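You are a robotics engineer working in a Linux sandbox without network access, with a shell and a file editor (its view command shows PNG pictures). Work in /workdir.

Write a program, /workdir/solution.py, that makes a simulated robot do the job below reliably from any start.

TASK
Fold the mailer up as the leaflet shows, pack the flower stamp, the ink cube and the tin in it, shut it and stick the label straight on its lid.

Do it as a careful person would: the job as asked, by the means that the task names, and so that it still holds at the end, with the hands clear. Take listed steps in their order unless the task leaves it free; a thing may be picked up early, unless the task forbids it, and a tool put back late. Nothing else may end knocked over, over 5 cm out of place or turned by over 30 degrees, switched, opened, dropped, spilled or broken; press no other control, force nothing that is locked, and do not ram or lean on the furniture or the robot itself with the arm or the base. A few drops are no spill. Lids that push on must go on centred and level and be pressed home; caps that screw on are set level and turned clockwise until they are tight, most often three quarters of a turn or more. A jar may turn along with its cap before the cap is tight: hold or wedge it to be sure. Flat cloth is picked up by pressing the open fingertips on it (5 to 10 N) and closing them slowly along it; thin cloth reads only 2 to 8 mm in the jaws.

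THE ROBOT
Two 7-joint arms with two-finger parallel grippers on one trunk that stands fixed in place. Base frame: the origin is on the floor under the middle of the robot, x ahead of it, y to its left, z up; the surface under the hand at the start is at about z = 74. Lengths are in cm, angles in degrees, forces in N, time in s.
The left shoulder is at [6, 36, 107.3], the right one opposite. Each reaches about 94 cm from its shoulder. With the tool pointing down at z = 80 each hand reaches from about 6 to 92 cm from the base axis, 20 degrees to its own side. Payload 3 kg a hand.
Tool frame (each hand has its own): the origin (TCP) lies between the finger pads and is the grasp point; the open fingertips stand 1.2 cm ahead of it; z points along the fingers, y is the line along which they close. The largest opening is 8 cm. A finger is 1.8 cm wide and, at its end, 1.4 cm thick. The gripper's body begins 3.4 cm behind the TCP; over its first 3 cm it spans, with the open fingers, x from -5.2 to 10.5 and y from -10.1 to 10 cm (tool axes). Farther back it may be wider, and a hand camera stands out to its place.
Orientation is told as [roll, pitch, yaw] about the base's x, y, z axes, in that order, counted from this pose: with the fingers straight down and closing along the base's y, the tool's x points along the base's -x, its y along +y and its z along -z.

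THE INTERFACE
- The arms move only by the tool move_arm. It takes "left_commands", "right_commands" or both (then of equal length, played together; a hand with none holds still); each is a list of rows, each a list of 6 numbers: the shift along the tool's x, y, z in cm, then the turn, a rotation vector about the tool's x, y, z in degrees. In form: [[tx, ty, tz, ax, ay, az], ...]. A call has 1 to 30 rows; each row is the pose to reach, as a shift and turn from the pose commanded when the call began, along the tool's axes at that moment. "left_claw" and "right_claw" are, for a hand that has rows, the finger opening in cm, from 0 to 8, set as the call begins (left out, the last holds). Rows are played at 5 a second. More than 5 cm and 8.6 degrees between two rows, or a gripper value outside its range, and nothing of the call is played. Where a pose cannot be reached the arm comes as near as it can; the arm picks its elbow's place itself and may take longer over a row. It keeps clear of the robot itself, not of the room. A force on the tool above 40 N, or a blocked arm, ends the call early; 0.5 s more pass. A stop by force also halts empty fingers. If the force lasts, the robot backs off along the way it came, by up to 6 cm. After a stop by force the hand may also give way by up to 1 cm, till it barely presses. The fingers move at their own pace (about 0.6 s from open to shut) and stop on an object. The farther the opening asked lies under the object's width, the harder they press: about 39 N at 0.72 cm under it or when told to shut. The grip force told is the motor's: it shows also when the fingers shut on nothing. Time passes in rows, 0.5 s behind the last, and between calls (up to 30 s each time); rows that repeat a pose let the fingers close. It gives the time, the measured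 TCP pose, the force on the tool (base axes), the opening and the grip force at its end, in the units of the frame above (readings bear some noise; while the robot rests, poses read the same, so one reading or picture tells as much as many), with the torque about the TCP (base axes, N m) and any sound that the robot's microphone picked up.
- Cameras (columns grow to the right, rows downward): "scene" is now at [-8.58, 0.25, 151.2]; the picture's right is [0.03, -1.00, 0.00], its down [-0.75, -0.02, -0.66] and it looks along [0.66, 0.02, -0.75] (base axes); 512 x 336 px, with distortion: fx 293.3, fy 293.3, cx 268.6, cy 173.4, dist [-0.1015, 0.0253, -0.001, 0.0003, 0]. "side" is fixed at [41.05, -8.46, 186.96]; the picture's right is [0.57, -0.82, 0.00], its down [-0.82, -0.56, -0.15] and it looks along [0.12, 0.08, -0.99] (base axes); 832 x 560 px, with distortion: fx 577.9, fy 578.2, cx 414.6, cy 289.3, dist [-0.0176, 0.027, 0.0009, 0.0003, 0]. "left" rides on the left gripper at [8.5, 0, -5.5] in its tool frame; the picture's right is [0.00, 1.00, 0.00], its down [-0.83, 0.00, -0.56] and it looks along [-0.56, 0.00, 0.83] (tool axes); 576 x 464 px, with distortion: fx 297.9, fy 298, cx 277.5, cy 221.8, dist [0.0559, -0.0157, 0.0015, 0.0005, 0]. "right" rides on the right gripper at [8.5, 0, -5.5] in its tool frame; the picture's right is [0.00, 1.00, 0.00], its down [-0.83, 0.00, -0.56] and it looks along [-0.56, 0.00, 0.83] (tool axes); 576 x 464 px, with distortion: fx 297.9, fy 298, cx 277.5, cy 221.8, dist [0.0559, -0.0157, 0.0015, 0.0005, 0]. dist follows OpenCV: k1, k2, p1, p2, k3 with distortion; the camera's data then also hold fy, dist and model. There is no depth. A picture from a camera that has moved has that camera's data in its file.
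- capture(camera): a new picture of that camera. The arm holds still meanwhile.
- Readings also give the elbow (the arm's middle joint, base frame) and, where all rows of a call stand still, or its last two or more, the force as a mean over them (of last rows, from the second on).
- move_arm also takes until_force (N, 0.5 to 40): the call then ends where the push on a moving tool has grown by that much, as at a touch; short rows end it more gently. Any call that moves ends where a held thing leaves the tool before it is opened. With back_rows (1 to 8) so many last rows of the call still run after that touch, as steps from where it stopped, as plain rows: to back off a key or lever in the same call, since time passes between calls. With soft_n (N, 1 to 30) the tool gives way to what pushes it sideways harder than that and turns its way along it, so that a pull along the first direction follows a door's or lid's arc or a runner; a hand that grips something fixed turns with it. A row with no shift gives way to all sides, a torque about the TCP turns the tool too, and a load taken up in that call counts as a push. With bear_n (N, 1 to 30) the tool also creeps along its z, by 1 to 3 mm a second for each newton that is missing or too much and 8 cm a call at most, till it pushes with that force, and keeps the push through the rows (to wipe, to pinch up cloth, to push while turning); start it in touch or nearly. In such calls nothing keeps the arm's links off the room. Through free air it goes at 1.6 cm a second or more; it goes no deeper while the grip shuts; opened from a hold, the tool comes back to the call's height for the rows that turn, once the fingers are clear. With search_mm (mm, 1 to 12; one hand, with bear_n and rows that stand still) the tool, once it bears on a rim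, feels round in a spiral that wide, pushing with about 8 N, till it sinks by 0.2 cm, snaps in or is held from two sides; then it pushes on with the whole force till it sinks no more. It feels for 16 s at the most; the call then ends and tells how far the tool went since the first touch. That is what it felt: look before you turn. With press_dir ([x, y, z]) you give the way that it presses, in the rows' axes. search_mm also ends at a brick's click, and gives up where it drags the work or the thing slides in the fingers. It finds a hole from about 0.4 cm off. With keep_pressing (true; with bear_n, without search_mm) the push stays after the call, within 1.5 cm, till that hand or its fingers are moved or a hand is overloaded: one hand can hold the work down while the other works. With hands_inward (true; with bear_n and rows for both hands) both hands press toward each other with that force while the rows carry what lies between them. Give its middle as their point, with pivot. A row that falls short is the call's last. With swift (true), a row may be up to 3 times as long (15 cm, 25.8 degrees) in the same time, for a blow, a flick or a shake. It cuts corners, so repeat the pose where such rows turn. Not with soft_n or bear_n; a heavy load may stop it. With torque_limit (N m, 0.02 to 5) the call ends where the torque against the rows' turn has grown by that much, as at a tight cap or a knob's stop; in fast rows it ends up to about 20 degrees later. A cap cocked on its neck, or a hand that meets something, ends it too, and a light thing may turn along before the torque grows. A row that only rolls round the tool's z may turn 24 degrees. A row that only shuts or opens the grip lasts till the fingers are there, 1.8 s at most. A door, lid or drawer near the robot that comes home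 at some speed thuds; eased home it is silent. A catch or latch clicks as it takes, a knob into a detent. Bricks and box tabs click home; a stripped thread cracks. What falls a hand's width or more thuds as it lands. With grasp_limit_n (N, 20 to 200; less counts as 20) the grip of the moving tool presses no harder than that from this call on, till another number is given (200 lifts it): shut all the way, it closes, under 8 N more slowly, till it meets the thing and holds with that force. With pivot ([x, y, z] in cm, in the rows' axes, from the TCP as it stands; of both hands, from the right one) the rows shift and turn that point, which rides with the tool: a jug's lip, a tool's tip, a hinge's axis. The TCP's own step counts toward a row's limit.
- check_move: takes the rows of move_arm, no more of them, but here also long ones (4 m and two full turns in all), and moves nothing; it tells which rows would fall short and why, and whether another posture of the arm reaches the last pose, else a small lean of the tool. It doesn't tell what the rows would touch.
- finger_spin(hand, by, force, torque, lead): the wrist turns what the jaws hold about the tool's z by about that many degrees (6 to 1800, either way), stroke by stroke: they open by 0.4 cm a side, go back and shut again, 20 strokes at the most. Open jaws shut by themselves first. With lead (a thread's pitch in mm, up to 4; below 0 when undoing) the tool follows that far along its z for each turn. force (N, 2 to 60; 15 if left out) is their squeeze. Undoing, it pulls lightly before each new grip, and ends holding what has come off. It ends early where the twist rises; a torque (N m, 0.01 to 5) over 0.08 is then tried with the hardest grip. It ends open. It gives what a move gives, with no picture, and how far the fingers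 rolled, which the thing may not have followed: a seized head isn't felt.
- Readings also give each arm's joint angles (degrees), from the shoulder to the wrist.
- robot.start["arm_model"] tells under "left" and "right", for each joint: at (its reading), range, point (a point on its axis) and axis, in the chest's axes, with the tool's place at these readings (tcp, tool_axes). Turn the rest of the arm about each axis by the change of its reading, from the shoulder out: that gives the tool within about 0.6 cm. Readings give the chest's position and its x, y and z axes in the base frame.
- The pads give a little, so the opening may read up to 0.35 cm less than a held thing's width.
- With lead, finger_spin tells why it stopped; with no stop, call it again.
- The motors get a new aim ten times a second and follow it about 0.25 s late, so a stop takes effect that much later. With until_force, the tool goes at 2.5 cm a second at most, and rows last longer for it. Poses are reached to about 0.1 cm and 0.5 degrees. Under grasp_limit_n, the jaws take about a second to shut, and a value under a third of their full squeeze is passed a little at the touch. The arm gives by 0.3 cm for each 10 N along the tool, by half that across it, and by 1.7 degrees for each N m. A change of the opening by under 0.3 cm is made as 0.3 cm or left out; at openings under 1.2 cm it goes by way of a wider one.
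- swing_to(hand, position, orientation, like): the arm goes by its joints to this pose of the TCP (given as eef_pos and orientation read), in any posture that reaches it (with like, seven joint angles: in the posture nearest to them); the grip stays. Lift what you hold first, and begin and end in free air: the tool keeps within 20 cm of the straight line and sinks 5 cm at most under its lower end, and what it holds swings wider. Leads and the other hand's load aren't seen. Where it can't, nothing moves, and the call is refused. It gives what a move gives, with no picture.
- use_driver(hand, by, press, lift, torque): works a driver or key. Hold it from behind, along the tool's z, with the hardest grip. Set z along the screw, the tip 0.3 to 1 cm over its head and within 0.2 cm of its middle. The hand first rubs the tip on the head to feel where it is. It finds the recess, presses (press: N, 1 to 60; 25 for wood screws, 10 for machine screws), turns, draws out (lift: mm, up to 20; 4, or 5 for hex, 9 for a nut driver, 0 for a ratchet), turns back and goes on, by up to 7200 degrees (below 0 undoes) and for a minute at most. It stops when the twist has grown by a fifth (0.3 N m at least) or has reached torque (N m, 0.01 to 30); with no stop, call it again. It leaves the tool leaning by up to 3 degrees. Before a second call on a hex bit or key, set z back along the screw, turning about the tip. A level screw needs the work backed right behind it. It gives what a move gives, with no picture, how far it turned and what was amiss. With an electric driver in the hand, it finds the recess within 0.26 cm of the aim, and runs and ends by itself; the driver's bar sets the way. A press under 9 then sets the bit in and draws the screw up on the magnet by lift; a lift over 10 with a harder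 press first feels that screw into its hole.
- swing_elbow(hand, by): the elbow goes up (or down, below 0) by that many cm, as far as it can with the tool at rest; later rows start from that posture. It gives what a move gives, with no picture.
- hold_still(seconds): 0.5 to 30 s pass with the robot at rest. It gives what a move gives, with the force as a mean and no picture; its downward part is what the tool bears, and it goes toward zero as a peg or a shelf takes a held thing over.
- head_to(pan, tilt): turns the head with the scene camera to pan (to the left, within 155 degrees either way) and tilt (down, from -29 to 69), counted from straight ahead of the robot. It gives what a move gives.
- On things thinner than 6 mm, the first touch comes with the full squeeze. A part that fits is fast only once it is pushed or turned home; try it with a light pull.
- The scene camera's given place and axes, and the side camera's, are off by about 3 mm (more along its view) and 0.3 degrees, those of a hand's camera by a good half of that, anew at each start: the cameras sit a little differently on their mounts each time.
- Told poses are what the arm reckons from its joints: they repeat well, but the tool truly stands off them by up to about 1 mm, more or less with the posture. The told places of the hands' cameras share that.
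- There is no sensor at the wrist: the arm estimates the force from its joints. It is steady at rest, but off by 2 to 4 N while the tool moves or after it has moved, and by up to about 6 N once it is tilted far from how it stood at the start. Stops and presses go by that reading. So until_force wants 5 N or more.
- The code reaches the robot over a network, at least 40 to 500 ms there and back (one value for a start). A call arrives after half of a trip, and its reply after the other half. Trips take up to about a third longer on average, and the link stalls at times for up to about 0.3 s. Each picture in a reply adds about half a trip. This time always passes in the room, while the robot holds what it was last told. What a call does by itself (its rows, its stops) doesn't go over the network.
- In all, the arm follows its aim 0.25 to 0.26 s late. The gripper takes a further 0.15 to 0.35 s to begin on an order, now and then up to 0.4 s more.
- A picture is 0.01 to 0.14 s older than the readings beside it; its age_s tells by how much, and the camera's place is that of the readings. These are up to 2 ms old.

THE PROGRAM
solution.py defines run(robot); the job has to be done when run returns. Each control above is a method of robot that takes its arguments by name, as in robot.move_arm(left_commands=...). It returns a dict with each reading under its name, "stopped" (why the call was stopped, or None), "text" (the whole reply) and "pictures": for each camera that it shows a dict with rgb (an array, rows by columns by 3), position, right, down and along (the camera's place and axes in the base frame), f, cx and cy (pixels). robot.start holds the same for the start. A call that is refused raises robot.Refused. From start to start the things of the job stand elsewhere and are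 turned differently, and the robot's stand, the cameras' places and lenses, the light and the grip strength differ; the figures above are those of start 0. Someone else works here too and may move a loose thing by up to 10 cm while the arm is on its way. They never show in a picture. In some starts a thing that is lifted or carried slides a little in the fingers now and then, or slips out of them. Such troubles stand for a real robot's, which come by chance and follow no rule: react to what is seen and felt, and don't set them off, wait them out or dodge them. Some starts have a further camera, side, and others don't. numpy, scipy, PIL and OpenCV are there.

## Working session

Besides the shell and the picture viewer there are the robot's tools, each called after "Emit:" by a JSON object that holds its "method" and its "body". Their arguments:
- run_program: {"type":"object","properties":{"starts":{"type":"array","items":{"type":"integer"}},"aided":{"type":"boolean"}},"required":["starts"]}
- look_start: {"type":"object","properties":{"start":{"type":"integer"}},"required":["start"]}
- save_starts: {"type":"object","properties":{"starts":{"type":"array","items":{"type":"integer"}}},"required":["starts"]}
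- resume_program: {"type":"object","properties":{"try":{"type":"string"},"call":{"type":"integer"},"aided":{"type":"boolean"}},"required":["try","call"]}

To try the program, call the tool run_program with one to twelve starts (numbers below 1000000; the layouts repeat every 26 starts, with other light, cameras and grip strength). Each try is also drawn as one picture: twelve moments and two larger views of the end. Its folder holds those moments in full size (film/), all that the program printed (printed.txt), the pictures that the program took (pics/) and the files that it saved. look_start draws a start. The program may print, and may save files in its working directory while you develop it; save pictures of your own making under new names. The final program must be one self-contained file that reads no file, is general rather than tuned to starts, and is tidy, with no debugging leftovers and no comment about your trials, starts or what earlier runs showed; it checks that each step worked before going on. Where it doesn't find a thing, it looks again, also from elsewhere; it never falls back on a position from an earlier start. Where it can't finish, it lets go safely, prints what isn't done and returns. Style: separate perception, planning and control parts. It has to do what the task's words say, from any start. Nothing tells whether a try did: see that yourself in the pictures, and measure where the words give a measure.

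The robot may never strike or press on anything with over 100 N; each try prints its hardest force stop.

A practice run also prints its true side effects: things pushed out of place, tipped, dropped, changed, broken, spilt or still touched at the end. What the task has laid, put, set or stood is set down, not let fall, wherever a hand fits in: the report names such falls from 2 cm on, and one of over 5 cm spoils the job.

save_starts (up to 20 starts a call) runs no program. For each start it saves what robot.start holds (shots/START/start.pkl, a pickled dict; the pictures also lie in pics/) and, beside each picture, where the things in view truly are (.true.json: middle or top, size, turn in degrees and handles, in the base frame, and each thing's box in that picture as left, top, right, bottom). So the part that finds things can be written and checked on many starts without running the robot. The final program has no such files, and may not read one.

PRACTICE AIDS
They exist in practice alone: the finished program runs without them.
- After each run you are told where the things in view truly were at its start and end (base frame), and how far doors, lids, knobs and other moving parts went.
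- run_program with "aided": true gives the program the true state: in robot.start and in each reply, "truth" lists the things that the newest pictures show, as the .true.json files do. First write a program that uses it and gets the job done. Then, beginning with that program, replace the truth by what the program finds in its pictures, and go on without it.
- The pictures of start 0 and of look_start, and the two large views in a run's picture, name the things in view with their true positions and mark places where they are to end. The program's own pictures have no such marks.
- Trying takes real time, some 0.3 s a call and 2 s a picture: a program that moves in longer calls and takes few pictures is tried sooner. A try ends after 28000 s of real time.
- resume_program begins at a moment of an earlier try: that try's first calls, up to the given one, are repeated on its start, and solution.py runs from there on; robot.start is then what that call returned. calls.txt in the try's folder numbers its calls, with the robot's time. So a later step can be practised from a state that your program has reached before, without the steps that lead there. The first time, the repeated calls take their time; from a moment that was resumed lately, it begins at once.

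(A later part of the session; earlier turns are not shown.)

```bash
cd /workdir && cat src/e_job.py | head -420
```

```text
# ---------------------------------------------------------------------------
# Planning: the steps of the job, in the blank's frame
# ---------------------------------------------------------------------------

SIDE = {'left': -1.0, 'right': 1.0}         # along the blank's x, as it lies for the work
EAR_OPENING = 6.0
Item = namedtuple('Item', 'width height period place')     # period: degrees between two grips that are alike
ITEMS = {'tin': Item(4.4, 1.7, 10, (0.0, 1.45)), 'ink cube': Item(3.4, 1.8, 90, (-3.1, -2.6)),
         'flower stamp': Item(5.0, 1.8, 180, (2.2, -2.6))}
SHOULDER = {'left': vec(6, 36), 'right': vec(6, -36)}
LABEL_LEAN = 52                             # as flat as the table lets the hand lie
LABEL_X = 2.0                               # the leaflet shows the label this far right of the lid's middle
PEEL_BAR = -1.7                             # where the label leaves the feeder, from the label's middle
CREASE_TIME = 6.0                           # a fold sets while it is held


def ear_push(hand, wall, angle):
    """A finger behind an ear that is folded by `angle`. At the back the hand leans past the lid's wing.
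    The finger first slides toward the crease: else it tips the wall over till the ear's edge jams on the flap."""
    s, name = SIDE[hand], f'{hand} {wall} ear'

    def along(*values):
        return np.interp(angle, [-16, 0, 25, 50, 70, 95, 125, 150], values)

    if wall == 'back':
        skew, radius = along(93, 93, 86, 74, 62, 52, 38, 20), along(5.1, 5.1, 4.7, 4.3, 4.2, 4.2, 4.4, 4.6)
        outward, ahead = along(28, 28, 31, 33, 34, 34, 29, 14), along(-5, 1, 3, 0, -2, -3, -6, -10)
    else:
        skew, radius = along(-38, -36, -30, -24, -18, -12, -10, -10), along(4.4, 4.4, 3.8, 3.5, 3.8, 4.3, 4.6, 4.7)
        outward, ahead = along(6, 6, 8, 10, 10, 12, 14, 15), along(-6, -6, -6, -4, -2, 0, 2, 4)
    panel = panel_poses({wall: along(84, 84, 84, 84, 84, 84, 82, 79), name: angle})[name]
    point = panel @ vec(s * (EAR_X + radius), (1 if wall == 'back' else -1) * (DEPTH + 2.4), 0)
    pose = tool((*point[:2], 2.4), turn(Z, s * skew) @ -Y, (s * outward, ahead), at=(0, -s * EAR_OPENING / 2, TIP))
    inward = unit(panel.R[:, 2] * (1, 1, 0))
    return pose.shifted(-FINGER * abs(inward @ pose.R[:, 0]) * inward)


def looking(target, camera, height, slant):
    """A pose that high over the target from which the hand camera sees it at that slant."""
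    return tool(target + ((height + 5.5) * np.tan(np.radians(slant)) - 8.5) * unit(camera) + height * Z, camera)


class Job(Dev):
    def __init__(self, robot):
        self.arms = Arms(robot)
        self.correction = Pose()                # of the scene camera's pose
        self.room = self.board = self.label = None
        self.box, self.angles = None, {}        # the mailer's pose and folds

    def go(self, hand, *poses, **options):
        return self.arms.go(hand, *[self.box @ pose for pose in poses], **options)

    def both(self, ways, claws=None, **options):
        return self.arms.move({hand: [self.box @ pose for pose in way] for hand, way in ways.items()}, claws, **options)

    def here(self, hand):
        return self.box.inverse() @ self.arms.aim[hand]

    def aside(self, hand, like):
        """A pose in free air on the hand's own side of the blank, turned as `like` is."""
        camera = turn(Z, lean_and_yaw(self.box.R @ like.R, hand)[1]) @ -X
        place = vec(np.clip(self.box.p[0], 48, 56), self.box.p[1] + 29 * OUTWARD[hand], self.box.p[2] + 22)
        return self.box.inverse() @ tool(place, camera)

    def view(self, camera):
        picture = self.arms.picture(camera)
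        self.keep(camera)  #DEV
        return View(picture, self.correction if camera == 'scene' else Pose())

    def look(self, *free):
        """Reads the mailer's pose, and these folds, anew."""
        if self.mock(): return  #DEV
        self.box, self.angles = fit_mailer([self.view('scene')], self.box, self.angles, free)
        self.compare(free)  #DEV

    def survey(self):
        """Finds everything on the table, and sets the scene camera right by what the hand cameras see."""
        arms = self.arms
        arms.move({hand: [tool((55, 40 * sign, 110), sign * Y)] for hand, sign in OUTWARD.items()})
        if self.mock(): return self.pretend()  #DEV
        picture = arms.picture('scene')
        self.keep('scene')  #DEV
        scene = View(picture)
        blank = find_flat_blank(scene)
        if blank is None:
            raise Trouble('the blank was not found')
        blank, _ = fit_mailer([scene], blank, {})
        arms.move({hand: [looking(blank @ (0, 4, 0), sign * Y, 28, 38)] for hand, sign in OUTWARD.items()})
        self.box, _ = fit_mailer([self.view(hand) for hand in OUTWARD], blank, {})
        self.compare()  #DEV
        self.correction = fit_camera(self.view('scene'), self.box)
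        print('correction', self.correction.p, Rotation.from_matrix(self.correction.R).as_rotvec(degrees=True))  #DEV
        scene = View(picture, self.correction)
        self.board, self.label = find_board(scene), find_label(scene)
        if self.board is None or self.label is None:
            raise Trouble('the board or the label was not found')
        self.room = Room(*find_table_span(scene), self.board, self.label)

    def lift_edge(self, hand, on_edge, length, inward):
        """Lifts a flat panel by pushing on its edge, as a fingernail would, and tips it over its crease.
        on_edge(out, height) puts the fingertip that far from the crease and that high over the table."""
        floor = (self.box.inverse() @ self.arms.touch_down(hand)).p[2] - TIP
        self.go(hand, on_edge(length + 0.8, floor + 0.04))
        if not self.go(hand, on_edge(length - 1.0, floor + 0.04), step=0.1, until_force=6):
            raise Trouble("a panel's edge was not felt")
        beyond = (self.here(hand).p - on_edge(length, 0).p) @ inward
        self.trace(f'edge beyond {beyond:.2f} floor {floor:.2f}', hand)  #DEV

        def lifted(angle):
            a = np.radians(angle)
            radius = length - np.interp(angle, [0, 20, 40, 70, 100, 130], [0.45, 0.45, 0.2, 0.05, 1.1, 1.3])
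            return on_edge(radius * np.cos(a) - beyond, floor - 0.06 + radius * np.sin(a))

        clear = lifted(0).shifted(-0.6 * inward)
        self.go(hand, clear, clear, lifted(0), lifted(0), lifted(0), *[lifted(a) for a in steps(0, 36, 4)])
        self.trace('36', hand)  #DEV
        return lifted

    def lift_front(self):
        """Lifts the front wall off the table by its edge while the other hand holds the base down."""
        arms = self.arms
        worker = 'right' if self.box.R[1, 1] > -0.05 else 'left'
        holder = OTHER[worker]
        outward, ahead, _ = self.box.R.T @ (OUTWARD[worker] * Y)
        x = 5.0 * np.sign(outward) if abs(outward) > 0.5 else -3.0 * np.sign(self.box.R[0, 0])
        hold = standing(tool((x - 4.5 * outward, 3.4, 0), Y, (-14 * outward, 30), at=(FINGER, 0, TIP)), 0, CARD + 1)

        def on_edge(out, height):
            lean = np.interp(out, [1.0, 4.0], [17, 0]) * vec(outward, min(1.3 * ahead, 0))
            pose = tool((x, -DEPTH - out, height), -Y, lean, at=(-FINGER, 0, TIP))
            return pose.shifted(-THICK * abs(np.sin(np.radians(lean[0]))) * Z)

        start = on_edge(FRONT + 0.8, 1.0)
        self.trace('to front')  #DEV
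        self.both({worker: [self.aside(worker, start)], holder: [self.aside(holder, hold)]}, {worker: 0, holder: 0})
        self.both({worker: [start.shifted(vec(0, -2, 13)), start], holder: [hold.shifted(12 * Z), hold]})
        arms.press_down(holder, 27)
        lifted = self.lift_edge(worker, on_edge, FRONT, Y)
        self.go(worker, *[lifted(a) for a in steps(36, 72, 4)])
        self.trace('72', worker)  #DEV
        self.go(worker, *[lifted(a) for a in steps(72, 104, 8)])
        arms.wait(3)
        self.trace('front over', worker)  #DEV
        self.go(worker, lifted(104).shifted(-7 * Y), start.shifted(vec(0, -1, 14)), self.aside(worker, start), step=3)
        self.let_go(holder)
        self.trace('front up')  #DEV
        self.angles['front'] = 57
        self.look('front')

    def front_grip(self, hand, x=5.0, lean=0.0):
        """The pose that pinches the front wall and holds it upright."""
        s = SIDE[hand]
        return tool((s * x, -DEPTH, HEIGHT - 1.2), s * X, (s * lean, 0))

    def take_front(self, hand, grip):
        """Closes the jaws round the front wall where it leans, which draws the blank under the hand."""
        ahead = -3.8 / np.tan(np.radians(self.angles['front'])) * Y
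        over = grip.shifted(ahead)
        self.go(hand, over.backed(9), over.backed(4), claw=6)
        self.go(hand, over.backed(-0.6), step=2)
        self.go(hand, over.backed(-0.6), over.backed(-0.6), over.backed(-0.4), over, over, claw=0)
        self.box = self.box @ Pose(ahead)

    def place_blank(self):
        goal = self.room.places()[0]
        grip = self.front_grip('right', 5.0, 18)
        self.trace('to pinch')  #DEV
        self.go('right', self.aside('right', grip))
        self.take_front('right', grip)
        self.trace('pinched', 'right')  #DEV
        frames = self.room.way(self.box, goal)
        self.arms.go('right', *[frame @ grip.shifted(0.3 * Z) for frame in frames], goal @ grip, step=2.5, swing=6)
        self.box = goal
        self.trace('placed')  #DEV
        self.crease_back(grip)

    def crease_back(self, grip):
        """Carries the base up and over the back wall, which the other hand holds down."""
        arms = self.arms
        press = standing(tool((-9.0, 11.5, 0), Y, (-3, 33), at=(FINGER, 0, TIP)), 0, CARD + 1)
        self.go('left', self.aside('left', press), press.shifted(14 * Z), press, claw=0)
        arms.press_down('left', 12)
        self.trace('pressed')  #DEV

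        def carried(base, wall):
            return grip.turned(FRONT_CREASE, X, 90 - wall).turned(BACK_CREASE, X, -base)

        way = [carried(a, 90 - 0.7 * a) for a in steps(0, 114, 7)]
        self.go('right', *way[:7], step=2.5)
        self.trace('half', 'right')  #DEV
        self.go('right', *way[7:], step=2.5)
        arms.wait(CREASE_TIME)
        self.trace('over', 'right')  #DEV
        self.go('right', *way[-2:-6:-1], step=2.5)
        arms.lift_off('left')
        self.go('left', press.shifted(vec(-2, 2, 3)), press.shifted(vec(-18, 3, 14)), self.aside('left', press))
        self.trace('unpressed')  #DEV
        self.go('right', *way[-6::-1], grip, step=2.5)
        self.trace('down')  #DEV
        self.go('right', *[grip.shifted(-d * Y) for d in (0, 0.3, 0.7, 1.0, 1.0)], claw=7)
        grip = grip.shifted(-Y)
        self.trace('open')  #DEV
        self.go('right', grip.backed(5), grip.backed(5).shifted(vec(3, 0, 5)))
        self.trace('free')  #DEV
        self.go('right', self.aside('right', grip))
        self.box, self.angles = self.box @ Pose(1.5 * Y), {'front': 42, 'back': 51}
        self.look('front', 'back', 'lid')

    def hold_flap(self, hand):
        """Holds the blank by the flat side flap on the hand's side."""
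        s = SIDE[hand]
        hold = standing(tool((s * 18.5, -1.0, 0), s * X, (s * 12, 0), at=(FINGER, 0, TIP)), 5.5, CARD + 1)
        self.go(hand, self.aside(hand, hold), hold.shifted(12 * Z), hold, claw=5.5)
        self.arms.press_down(hand, 27)

    def let_go(self, hand):
        self.arms.lift_off(hand)
        self.go(hand, self.here(hand).shifted(10 * Z), self.aside(hand, self.here(hand)))

    def deep_front(self):
        """Overfolds the front wall so that it springs back to upright. Open jaws keep the hand off the back wall."""
        def push(angle, opening):
            a = np.radians(angle)
            radius, under = np.interp(angle, [70, 100], [FRONT, 5.0]), np.interp(angle, [70, 100], [1.1, 0])
            return tool((4.0, -DEPTH - radius * np.cos(a), radius * np.sin(a) - under + CARD), X, (10, 0),
                        at=(0, -opening / 2 - THICK, TIP))

        start = push(25, 0).shifted(-0.7 * Y)
        self.trace('to deep front')  #DEV
        self.go('right', start.shifted(9 * Z), start, claw=0)
        self.go('right', *[push(a, 0) for a in steps(25, 75, 9)], step=1.5)
        self.go('right', *[push(75, w) for w in (2, 5, 8, 8)], claw=8)
        self.go('right', *[push(a, 8) for a in steps(75, 146, 9)], step=1.5)
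        self.arms.wait(CREASE_TIME)
        self.trace('deep front', 'right')  #DEV
        away = push(100, 8).shifted(-2 * Y)
        self.go('right', *[push(a, 8) for a in steps(146, 100, 12)], away, away.shifted(9 * Z), step=2.5)
        self.trace('front done')  #DEV

    def deep_back(self):
        def push(angle):
            point = on_panel({'back': angle}, 'back', 3.0, DEPTH + 5.3, -CARD / 2)
            return tool(point, Y, (0, np.interp(angle, [86, 148], [48, 5])), at=(-FINGER, 0, TIP))

        def behind_tuck(angle):
            a = np.radians(angle)
            return tool((3.0, DEPTH + 23.4 * np.cos(a), 23.4 * np.sin(a) - 2.6), Y, (0, np.interp(angle, [55, 85], [0, 48])),
                        at=(-FINGER, 0, TIP))

        start = behind_tuck(34).shifted(Y)
        self.trace('to deep back')  #DEV
        self.go('right', self.aside('right', start).shifted(4 * Z), start.shifted(vec(8, -2, 15)), start.shifted(12 * Z), start, claw=0)
        self.go('right', *[behind_tuck(a) for a in steps(34, 85, 6)], step=3)
        self.trace('behind', 'right')  #DEV
        self.go('right', push(84), step=2)
        self.trace('B88', 'right')  #DEV
        self.go('right', *[push(a) for a in steps(88, 120, 8)], step=1.2)
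        self.trace('B120', 'right')  #DEV
        self.go('right', *[push(a) for a in steps(120, 148, 7)], step=1.2)
        self.arms.wait(CREASE_TIME)
        self.trace('deep back', 'right')  #DEV
        self.go('right', *[push(a) for a in steps(148, 88, 10)], push(88).shifted(1.5 * Y), step=1.5)
        self.trace('back done')  #DEV
        self.go('right', behind_tuck(80).shifted(1.5 * Y), behind_tuck(55), behind_tuck(55).shifted(vec(2, 0, 11)),
                behind_tuck(55).shifted(vec(20, -5, 12)), self.aside('right', start))
        self.trace('away')  #DEV

    def crease_ear(self, hand, wall, first):
        self.trace(f'at {wall} ear', hand)  #DEV
        self.go(hand, *[ear_push(hand, wall, a) for a in steps(first, 60, 7)], step=1.5)
        self.trace(f'60 {wall} ear', hand)  #DEV
        self.go(hand, *[ear_push(hand, wall, a) for a in steps(60, 153, 11)], step=1.5)
        self.arms.wait(CREASE_TIME)
        self.trace(f'deep {wall} ear', hand)  #DEV
        self.go(hand, *[ear_push(hand, wall, a) for a in steps(153, 66, 14)], step=1.5)
        self.trace(f'{wall} ear back', hand)  #DEV

    def fold_ears(self, hand):
        s = SIDE[hand]
        start = ear_push(hand, 'back', -16)
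        self.go(hand, self.aside(hand, start), start.shifted(vec(s * 4, -1, 11)), start.shifted(vec(s * 3, 0, 4)), claw=EAR_OPENING)
        self.go(hand, start, step=2)
        self.crease_ear(hand, 'back', -16)
        start = ear_push(hand, 'front', -16)
        self.go(hand, self.here(hand).shifted(vec(s * 2, -1, 5)), self.here(hand).shifted(vec(s * 2, -6, 8)),
                start.shifted(8 * Z), start)
        self.crease_ear(hand, 'front', -16)
        self.go(hand, self.here(hand).shifted(vec(0, -1, 7)))
        self.trace('ears done')  #DEV

    def behind_wing(self, hand, angle):
        s = SIDE[hand]
        point = on_panel({'back': angle}, f'{hand} wing', s * 11.8, 19.5, -CARD / 2)
        return tool(point, s * X, (s * 35, 0), at=(0, -s * 4.0, TIP))

    def push_back_wall(self, hand):
        """Pushes the back wall upright by the lid's wing."""
        s, start = SIDE[hand], self.behind_wing(hand, 62)
        self.go(hand, start.shifted(vec(s * 5, -3, 2)), start.shifted(s * 4 * X), start, claw=8)
        self.go(hand, *[self.behind_wing(hand, a) for a in (80, 93, 93)], step=1.2)

    def leave_back_wall(self, hand):
        self.go(hand, self.behind_wing(hand, 80), self.behind_wing(hand, 80).shifted(SIDE[hand] * 5 * X), step=2)
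        self.trace('back righted', hand)  #DEV

    def right_front_wall(self, hand):
        s = SIDE[hand]

        def behind(ahead, height=4.2):
            return tool((s * 7.0, -DEPTH + ahead, height), -Y, at=(-FINGER, -s * EAR_OPENING / 2, TIP))

        self.go(hand, behind(-3.5, 9), behind(-3.5), claw=EAR_OPENING)
        self.go(hand, behind(0.1), behind(0.1), behind(0.1), behind(-1.5), step=1.2)
        self.go(hand, behind(-1.5, 10))
        self.trace('front righted', hand)  #DEV

    def wall_finger(self, hand, out, height, opening=0.0, lean=0.0, across=THICK):
        """Jaws across a side wall, with the corner of the fingertips that lies `across` inward of the
        inner pad at that distance from the middle and that height."""
        s = SIDE[hand]
        return tool((s * out, -1.0, height), -Y, (s * lean, 0), at=(0, s * (opening / 2 + across), TIP))

    def lift_flap(self, hand):
        """Lifts a side flap's inner wall off the table by its edge and creases it."""
        s, length = SIDE[hand], 6.3

        def on_edge(out, height):
            return self.wall_finger(hand, FLAP_EDGE - length + out, height)

        start = on_edge(length + 0.8, 1.0)
        self.go(hand, start.shifted(12 * Z), start, claw=0)
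        lifted = self.lift_edge(hand, on_edge, length, -s * X)
        self.trace('holder', OTHER[hand])  #DEV
        self.go(hand, *[lifted(a) for a in steps(36, 72, 4)], *[lifted(a) for a in steps(72, 128, 8)])
        self.arms.wait(1.5)
        self.trace('over', hand)  #DEV
        self.go(hand, lifted(128).shifted(s * 3 * X + 0.5 * Z), lifted(128).shifted(s * 5 * X + 4.5 * Z), step=2.5)
        self.trace('inner up', hand)  #DEV

    def raise_side(self, hand):
        """Pinches the inner wall and draws the outer wall up by it."""
        s = SIDE[hand]

        def inner_wall(outer, total):
            return panel_poses({f'{hand} outer': outer, f'{hand} top': 6, f'{hand} inner': total - outer - 6})[f'{hand} inner']

        grip = tool(inner_wall(4, 90) @ vec(s * (FLAP_EDGE - 1.2), -1.0, CARD / 2), -Y)

        def carried(outer):
            return inner_wall(outer, 90 + 0.2 * (outer - 4)) @ inner_wall(4, 90).inverse() @ grip

        over = grip.shifted(s * 1.2 * X)
        self.go(hand, over.backed(4.5), over.backed(4.5), claw=7)
        self.go(hand, over, step=2)
        self.go(hand, over, grip.shifted(s * 0.4 * X), grip, grip, grip, grip, claw=0, grasp_limit_n=20)
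        self.trace('pinched', hand)  #DEV
        self.go(hand, *[carried(a) for a in steps(4, 30, 4)])
        self.trace('30', hand)  #DEV
        self.go(hand, *[carried(a) for a in steps(30, 60, 6)])
        self.trace('60', hand)  #DEV
        self.go(hand, *[carried(a) for a in steps(60, 88, 6)])
        self.arms.wait(2)
        self.trace('88', hand)  #DEV
        self.go(hand, carried(88), carried(88), carried(88), claw=4.8, grasp_limit_n=200)
        self.trace('opened', hand)  #DEV
        self.go(hand, self.wall_finger(hand, 6.5, 14, 4.8), self.wall_finger(hand, 13.5, 13.5, 4.8, 20), step=2.5)
        self.trace('free', hand)  #DEV

    def roll_side(self, hand):
        """One finger holds the outer wall up, the other folds the inner wall down; then they squeeze both."""
        def behind(out, height, opening, lean):
            return self.wall_finger(hand, out + CARD / 2, height, opening, lean, -opening)

        def raised(angle):
            a = np.radians(angle)
            return behind(WIDTH + 5.3 * np.cos(a), 5.3 * np.sin(a), 5.0, 40)

        self.go(hand, behind(20, 9, 5.0, 40), behind(17, 3.9, 5.0, 40), claw=5.0, step=3)
        self.go(hand, raised(45), step=1)
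        self.trace('raised 45', hand)  #DEV
        self.go(hand, *[raised(a) for a in steps(45, 90, 8)])
        self.trace('raised 90', hand)  #DEV
        self.go(hand, behind(WIDTH, 5.0, 5.0, 0), swing=4)
        self.trace('upright', hand)  #DEV
        self.go(hand, behind(WIDTH, 3.8, 5.0, 0), step=0.4)
        self.trace('down', hand)  #DEV
        for opening, height in ((4.0, 3.2), (3.2, 2.8), (2.4, 2.55), (1.6, 2.4), (0.9, 2.4)):
            self.go(hand, behind(WIDTH, height, opening, 0), claw=opening)
        self.trace('rolled', hand)  #DEV
        self.go(hand, behind(WIDTH, 1.85, 0.9, 0), step=0.1)
        self.latch_side(hand)

    def latch_side(self, hand):
        """With the double wall between the fingers, rocks the hand till the tabs drop into their slots."""
        arms, clicks = self.arms, self.arms.clicks
        arms.bear(hand, 20, 6)
        self.trace('pressed', hand)  #DEV
        for rock in (6, 8, 10):
            arms.bear(hand, 12, 6)
            for degrees, swing in ((rock, 0.4), (-rock, 1.5)):
                pose = self.here(hand)
                self.go(hand, pose.turned(pose @ vec(0, 0, -PALM), Y, -SIDE[hand] * degrees), swing=swing, bear_n=12)
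                self.trace(f'rocked {degrees}', hand)  #DEV
            arms.bear(hand, 12, 8, claw=0, grasp_limit_n=20)
            self.trace('squeezed', hand)  #DEV
            if arms.clicks - clicks >= 2:
                break
            arms.bear(hand, 12, 5, claw=0.9)
        self.go(hand, *[self.here(hand)] * 3, claw=3, grasp_limit_n=200)
        arms.lift_off(hand)
        self.go(hand, self.here(hand).shifted(6 * Z))
        self.trace('released', hand)  #DEV

    def hold_wall(self, hand):
        """Holds the box by pressing on the top of a finished side wall, the hand turned clear of the lid's wing."""
        s = SIDE[hand]
        outward = turn(Z, -s * 15) @ (s * X)
        hold = tool((s * (WIDTH - 0.235), -3.8, SIDE_TOP + 1), outward, 38 * outward[:2], at=(FINGER, 0, TIP))
```

```bash
cd /workdir && sed -n 420,700p src/e_job.py; cat src/z_run.py
```

```text
        hold = tool((s * (WIDTH - 0.235), -3.8, SIDE_TOP + 1), outward, 38 * outward[:2], at=(FINGER, 0, TIP))
        self.go(hand, hold.shifted(vec(s * 3, -3, 7)), hold, claw=0)
        self.arms.press_down(hand, 24)
        self.trace('wall held', hand)  #DEV

    def leave_wall(self, hand):
        self.arms.lift_off(hand)
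        self.go(hand, self.here(hand).shifted(vec(SIDE[hand] * 4, -3, 5)), self.aside(hand, self.here(hand)))

    def slide_box(self, hand, goal):
        """Draws the box to a new place by its finished side wall."""
        grip = self.wall_finger(hand, WIDTH - 0.235, 4.6, across=0)
        self.go(hand, grip.shifted(5 * Z), grip, claw=4)
        self.go(hand, grip, grip, grip, claw=0)
        self.trace('wall taken', hand)  #DEV
        self.arms.go(hand, goal @ grip.shifted(0.1 * Z), goal @ grip, step=2, swing=4)
        self.box = goal
        self.go(hand, grip, grip, grip, claw=4)
        self.go(hand, grip.shifted(6 * Z))
        self.trace('slid', hand)  #DEV

    def fold_wing(self, hand):
        """Sweeps a wing of the upright lid inward from the side, far enough to spring back square."""
        s = SIDE[hand]

        def push(angle):
            a = np.radians(angle)
            give = np.interp(angle, [0, 20, 50, 90, 120, 150], [0, 0.8, 0.6, 0, -0.4, -1.0])
            radius = np.interp(angle, [0, 60, 90, 120], [4.3, 4.3, 4.6, 4.3])
            point = vec(s * (WING_X + radius * np.cos(a)), DEPTH - radius * np.sin(a) - give, HEIGHT + 5.5)
            return tool(point, -Y, (s * 75, 0), at=(FINGER * np.interp(angle, [70, 110], [1, -1]), -s * THICK, TIP))

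        start = push(-25)
        self.trace('to wing', hand)  #DEV
        self.go(hand, self.aside(hand, start), start.shifted(vec(s * 5, -2, 8)), start.shifted(s * 4 * X), start, claw=0)
        for a0, a1 in ((-25, 20), (20, 50), (50, 90), (90, 120), (120, 155)):  #DEV
            self.go(hand, *[push(a) for a in steps(a0, a1, 8)], step=1.5)
            self.trace(f'wing {a1}', hand)  #DEV
        self.arms.wait(CREASE_TIME)
        self.go(hand, *[push(a) for a in steps(155, 85, 14)], push(85).shifted(s * 3 * X), step=1.5)
        self.go(hand, push(85).shifted(vec(s * 6, -2, 7)), self.aside(hand, start))
        self.trace('wing done', hand)  #DEV

    def shut_lid(self, hand):
        """Lowers the lid by its tuck flap, folds that over the front wall, lifts its tip inside and presses the lid home."""
        s = SIDE[hand]

        def on_tuck(lid, tuck):
            point = on_panel({'back': 90, 'lid': lid, 'tuck': tuck}, 'tuck', s * 4.5, 23.51 + 4.0, -CARD / 2)
            return tool(point, -Y, at=(FINGER * np.interp(lid + tuck, [80, 100], [1, -1]), 0, TIP))

        def on_lid(lid):
            return tool(on_panel({'back': 90, 'lid': lid}, 'lid', s * 3.0, 22.3, -CARD / 2), -Y, at=(FINGER, 0, TIP))

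        def way(*folds):
            return [on_tuck(*fold) for fold in folds]

        start = on_tuck(-18, 0)
        self.trace('to lid', hand)  #DEV
        self.go(hand, self.aside(hand, start), start.shifted(vec(s * 14, -3, 7)), start.shifted(7 * Z), start, claw=0)
        for a0, a1 in ((-18, 25), (25, 45), (45, 90)):  #DEV
            self.go(hand, *[on_tuck(a, 2) for a in steps(a0, a1, 5)])
            self.trace(f'lid {a1}', hand)  #DEV
        self.go(hand, *way((90, 10), (90, 25), (89, 41), (88, 57), (86, 72)), step=0.6)
        self.arms.wait(3)
        self.trace('tuck 72', hand)  #DEV
        self.go(hand, *way((75, 84), (63, 96), (55, 105), (50, 120)), step=0.7)
        self.trace('tuck up', hand)  #DEV
        self.go(hand, *way((52, 123), (60, 116), (67, 109)), step=0.7)
        self.trace('tuck in', hand)  #DEV
        inside = on_tuck(67, 109)
        self.go(hand, inside.shifted(-2 * Y), inside.shifted(vec(0, -2, 8)), on_lid(67).shifted(3 * Z), step=2)
        self.trace('let go', hand)  #DEV
        self.go(hand, *[on_lid(a) for a in steps(62, 86, 3)])
        self.arms.bear(hand, 15, 10)
        self.trace('pressed', hand)  #DEV
        self.arms.lift_off(hand)
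        self.arms.wait(5)
        self.trace('shut', hand)  #DEV

    def top_at(self, place, name):
        """The point over that place where the thing's top is, standing on the board or on the table."""
        on_board = np.all(abs((self.board.inverse() @ vec(*place[:2], 0))[:2]) < np.divide(BOARD_SIZE, 2))
        return vec(*place[:2], (BOARD_TOP if on_board else TABLE) + ITEMS[name].height)

    def see_item(self, name, near, reach):
        if self.mock(): return self.true_item(name)  #DEV
        view = self.view('left')
        item = find_item(view, name, self.top_at(near, name), reach)
        item = item and find_item(view, name, self.top_at(item.p, name), 6)
        self.compare_item(name, item)  #DEV
        return item

    def locate(self, name):
        """Looks for a thing from over the board, then from other places round it."""
        for shift in ((0, 0), (0, -12), (-10, 6), (8, -6), (0, 12)):
            near = self.board.p + vec(*shift, 0)
            self.arms.go('left', looking(near, vec(-0.6, 0.8, 0), 24, 26))
            item = self.see_item(name, near, 24)
            if item:
                return item
        raise Trouble(f'the {name} was not found')

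    def take(self, name):
        """Takes a thing by its top. Returns whether the jaws have it."""
        arms, width = self.arms, ITEMS[name].width
        item, clear = self.locate(name), 12
        for _ in range(4):
            cameras = [turn(Z, item.yaw + 90 + a) @ X for a in range(0, 360, ITEMS[name].period)]
            grip = tool(item.p - 1.2 * Z, max(cameras, key=lambda camera: camera @ vec(-0.8, 0.6, 0)), at=(0, 0, TIP))
            arms.go('left', grip.shifted(clear * Z), grip.shifted(5 * Z), grip.shifted(3 * Z), claw=min(width + 2.6, 8))
            self.trace('hover', 'left')  #DEV
            seen, item = item, self.see_item(name, item.p, 13)
            if item is None or np.linalg.norm(item.p - seen.p) < 0.8:
                break
            clear = 6
            arms.shift('left', 3 * Z)
        if item is not None:
            grip = grip.shifted(item.p - seen.p)
            if not arms.go('left', grip.shifted(2.2 * Z), grip, step=0.5, until_force=9):
                arms.go('left', *[grip] * 3, claw=0)
                self.trace('gripped', 'left')  #DEV
                if abs(arms.opening('left') - width) < 0.5:
                    return True
                arms.go('left', *[grip] * 3, claw=8)
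        arms.shift('left', 10 * Z)
        return False

    def set_in(self, name):
        """Sets the thing in the jaws into the box, as low as the walls let the hand come. Returns whether it got there."""
        arms, place = self.arms, ITEMS[name].place
        low = tool((*place, 1.95), -Y, (0, -9 if place[1] > 0 else 0), at=(0, 0, TIP))
        over = low.shifted(vec(0, -0.8, 6.5))
        taken = self.here('left')
        self.go('left', taken.shifted((over.p[2] - taken.p[2]) * Z), over, low.shifted(2 * Z), step=3, loaded=True)
        self.trace('low+2', 'left')  #DEV
        if abs(arms.opening('left') - ITEMS[name].width) > 0.7:
            arms.shift('left', 10 * Z)
            return False
        self.go('left', low, step=0.5, until_force=6)
        self.trace('lowered', 'left')  #DEV
        self.go('left', *[self.here('left')] * 4, claw=arms.opening('left') + 1.0)
        self.trace('opened', 'left')  #DEV
        self.go('left', low.shifted(3 * Z), step=1)
        self.trace('up 3', 'left'); self.view('left') if not self.mock() else 0  #DEV
        self.go('left', over.shifted(2 * Z), step=3)
        return True

    def pack(self, name):
        self.trace('to ' + name)  #DEV
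        for _ in range(5):
            if self.take(name) and self.set_in(name):
                return
        raise Trouble(f'the {name} could not be packed')

    def see_label(self):
        """Looks at the label from close by."""
        self.arms.go('right', looking(self.label.p, vec(-0.5, -1, 0), 14, 15))
        if self.mock(): return self.true_item('label')  #DEV
        label = find_label(self.view('right'), self.label)
        self.compare_item('label', label)  #DEV
        if label is None:
            raise Trouble('the label was not found')
        return label

    def take_label(self, label):
        """Pinches the label's free end from the front and peels it off the feeder. Returns the hand that has it."""
        arms, out = self.arms, -label.R[:, 1]
        wrist = label.p + 19 * out
        hand = 'left' if np.linalg.norm(wrist[:2] - SHOULDER['left']) < 79.5 else 'right'

        def pinch(along, height):
            return label @ tool((0, along, height), -X, (0, -LABEL_LEAN), at=(0, 0, TIP))

        def peeled(length):
            return pinch(PEEL_BAR + length - (0.9 + length) * np.cos(np.radians(55)), (0.9 + length) * np.sin(np.radians(55)))

        flipped = wrapped(heading(SHOULDER['right'] - label.p[:2]) - heading(out)) < 3
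        like = {'left': (60, 55, -4, 75, -65, 35, 15), 'right': (20, 22, -20, 138, 140, 28, -60) if flipped else (5, 20, 0, 140, -135, 30, -110)}[hand]
        if hand == 'left':
            arms.go('right', tool((50, -62, 108), -X))
        grip = pinch(-2.6, 0.2)
        arms.grip(hand, 2.6)
        if not arms.swing(hand, grip.shifted(2 * out + 14 * Z), like):
            raise Trouble('the label is out of reach')
        self.items = ['label']  #DEV
        self.trace('swung', hand)  #DEV
        arms.go(hand, grip.shifted(3 * out + 2 * Z), grip.shifted(2.5 * out), step=2.5)
        self.snap(hand, 'lab0')  #DEV
        arms.go(hand, grip, step=0.8)
        self.trace('at label', hand); self.snap(hand, 'lab1')  #DEV
        arms.go(hand, *[grip] * 4, claw=0)
        self.trace('pinched', hand); self.snap(hand, 'lab2')  #DEV
        arms.go(hand, *[peeled(length) for length in steps(0, 3, 0.4)])
        self.trace('half peeled', hand); self.snap(hand, 'lab3')  #DEV
        arms.go(hand, *[peeled(length) for length in steps(3, 6.4, 0.4)])
        arms.shift(hand, 8 * Z, step=2)
        self.trace('peeled', hand); self.snap(hand, 'lab4'); self.snap('scene', 'lab5')  #DEV
        return hand

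    def stick_label(self, hand, top=HEIGHT + 0.2, lean=LABEL_LEAN):
        """Lays the label on the lid from its far end on; the other hand pins it while the first lets go."""
        arms, other, free = self.arms, OTHER[hand], 6.7
        s, low = SIDE[other], THICK * np.sin(np.radians(lean)) + 0.25

        def held(height):
            reach = np.sqrt(free ** 2 - (1.08 * height) ** 2)
            return tool((LABEL_X, 4.0 - reach, top + height), -X, (0, -lean), at=(0, 0, TIP))

        def pressing(x, y):
            return standing(tool((LABEL_X + x, y, 0), Y, (s * 8, 20), at=(FINGER, 0, TIP)), 0, top + 1)

        like = {'left': (64, 20, -9, 135, -100, 33, 58), 'right': (47, 19, 3, 138, -105, 35, -123)}[hand]
        if lean < 30: like = (10, 10, 0, 130, 0, 40, 80 * OUTWARD[hand] + 10 * 0)  #DEV
        if not arms.swing(hand, self.box @ held(6).shifted(8 * Z), like):
            raise Trouble('the lid is out of reach')
        self.go(hand, held(6).shifted(Z), step=2)
        self.trace('over lid', hand); self.snap(hand, 'lab6')  #DEV
        self.go(hand, *[held(height) for height in steps(6, 3.5, 0.3)])
        self.trace('3.5', hand); self.snap(hand, 'lab7')  #DEV
        self.go(hand, *[held(height) for height in steps(3.5, low, 0.3)])
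        self.trace('laid', hand); self.snap(hand, 'lab8')  #DEV
        pin = pressing(0, 2.0)
        self.go(other, self.aside(other, pin), pin.shifted(vec(s * 12, 3, 6)), pin, claw=0)
        arms.press_down(other, 8)
        self.trace('pinned', other)  #DEV
        self.go(hand, *[held(low).shifted(0.45 * Z)] * 3, claw=1.2)
        self.trace('opened', hand); self.snap(hand, 'lab9')  #DEV
        self.go(hand, held(low).shifted(vec(0, -3.5, 0.45)), step=0.4)
        self.trace('drawn', hand); self.snap(hand, 'lab10')  #DEV
        self.go(hand, held(low).shifted(vec(0, -5, 4)), held(low).shifted(vec(0, -5, 4) + vec(-s * 22, 6, 10)))
        arms.bear(other, 7, 2)
        self.go(other, *[self.here(other).shifted(-d * Y) for d in steps(0, 5.5, 0.5)], bear_n=7)
        self.trace('wiped', other)  #DEV
        arms.lift_off(other)
        self.go(other, self.here(other).shifted(8 * Z))
        self.trace('stuck', other); self.snap(other, 'lab11'); self.snap('scene', 'lab12')  #DEV

    def put_label(self, **options):  #DEV
        self.arms.move({hand: [self.box @ self.aside(hand, self.here(hand))] for hand in OUTWARD})  #DEV
        self.stick_label(self.take_label(self.see_label()), **options)  #DEV

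    def first_half(self):  #DEV
        self.hold_flap('left'); self.deep_front(); self.deep_back(); self.let_go('left')  #DEV
        self.angles.update(front=85, back=85); self.look('front', 'back', 'lid')  #DEV

    def side(self, hand):  #DEV
        self.lift_flap(hand); self.raise_side(hand); self.roll_side(hand)  #DEV
        self.angles.update({f'{hand} {name}': 90 for name in ('outer', 'top', 'inner')})  #DEV

    def left_half(self):  #DEV
        self.hold_flap('right'); self.fold_ears('left'); self.push_back_wall('left'); self.leave_back_wall('left'); self.right_front_wall('left')  #DEV
        self.angles.update({'left front ear': 90, 'left back ear': 90}); self.look('front', 'back', 'lid', 'left front ear', 'left back ear'); self.side('left'); self.let_go('right'); self.look('front', 'back', 'lid')  #DEV

    def move_over(self):  #DEV
        self.slide_box('left', self.room.places()[1]); self.look('front', 'back', 'lid'); self.hold_wall('left')  #DEV

    def right_half(self):  #DEV
        self.fold_ears('right'); self.angles.update({'right front ear': 90, 'right back ear': 90}); self.look('front', 'back', 'lid', 'right front ear', 'right back ear')  #DEV
        self.side('right'); self.go('right', self.here('right').shifted(vec(8, -3, 4)), self.aside('right', self.here('right'))); self.leave_wall('left'); self.look('lid')  #DEV

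    def pack_all(self):  #DEV
        self.items = list(ITEMS)  #DEV
        for name in ITEMS: self.pack(name)  #DEV
        self.items = 0; self.go('left', self.aside('left', self.here('left'))); self.look('lid')  #DEV

    def wings(self):  #DEV
        self.hold_wall('left'); self.fold_wing('right'); self.leave_wall('left'); self.angles['right wing'] = 85; self.look('lid', 'right wing'); self.hold_wall('right'); self.fold_wing('left')  #DEV
        self.angles['left wing'] = 85; self.look('lid', 'left wing', 'right wing')  #DEV

    def lid(self):  #DEV
        self.shut_lid('left'); self.leave_wall('right'); self.go('left', self.here('left').shifted(6 * Z), self.aside('left', self.here('left')))  #DEV
        self.angles.update(lid=90, tuck=92); self.look('lid')  #DEV


def run(robot):
    job = Job(robot)
    try:
        stages = STAGES[None]
        m = robot.T['mailer'] if job.mock() else things(robot.start).get('mailer')
        for n, c in CENTRES.items():
            if m and np.hypot(*np.subtract(m['centre'][:2], c[:2])) < 0.3 and abs(m['yaw'] - c[2]) < 2: stages = STAGES.get(n, stages)
        for stage in stages:
            job.mock() or print('==', stage, 'call', job.arms.calls)
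            exec(stage[1:], globals(), dict(job=job)) if stage[0] == '!' else eval('job.' + stage + ('' if stage.endswith(')') else '()'))
    except Exception:
        print([l.strip()[20:] if 'line' in l else l for l in traceback.format_exc().split('\n') if 'line' in l or 'Error' in l or 'Trouble' in l], [job.arms.reading[k + '_joint angles'] for k in ('left', 'right')])
    job.mock() or print('== end call', job.arms.calls)
```

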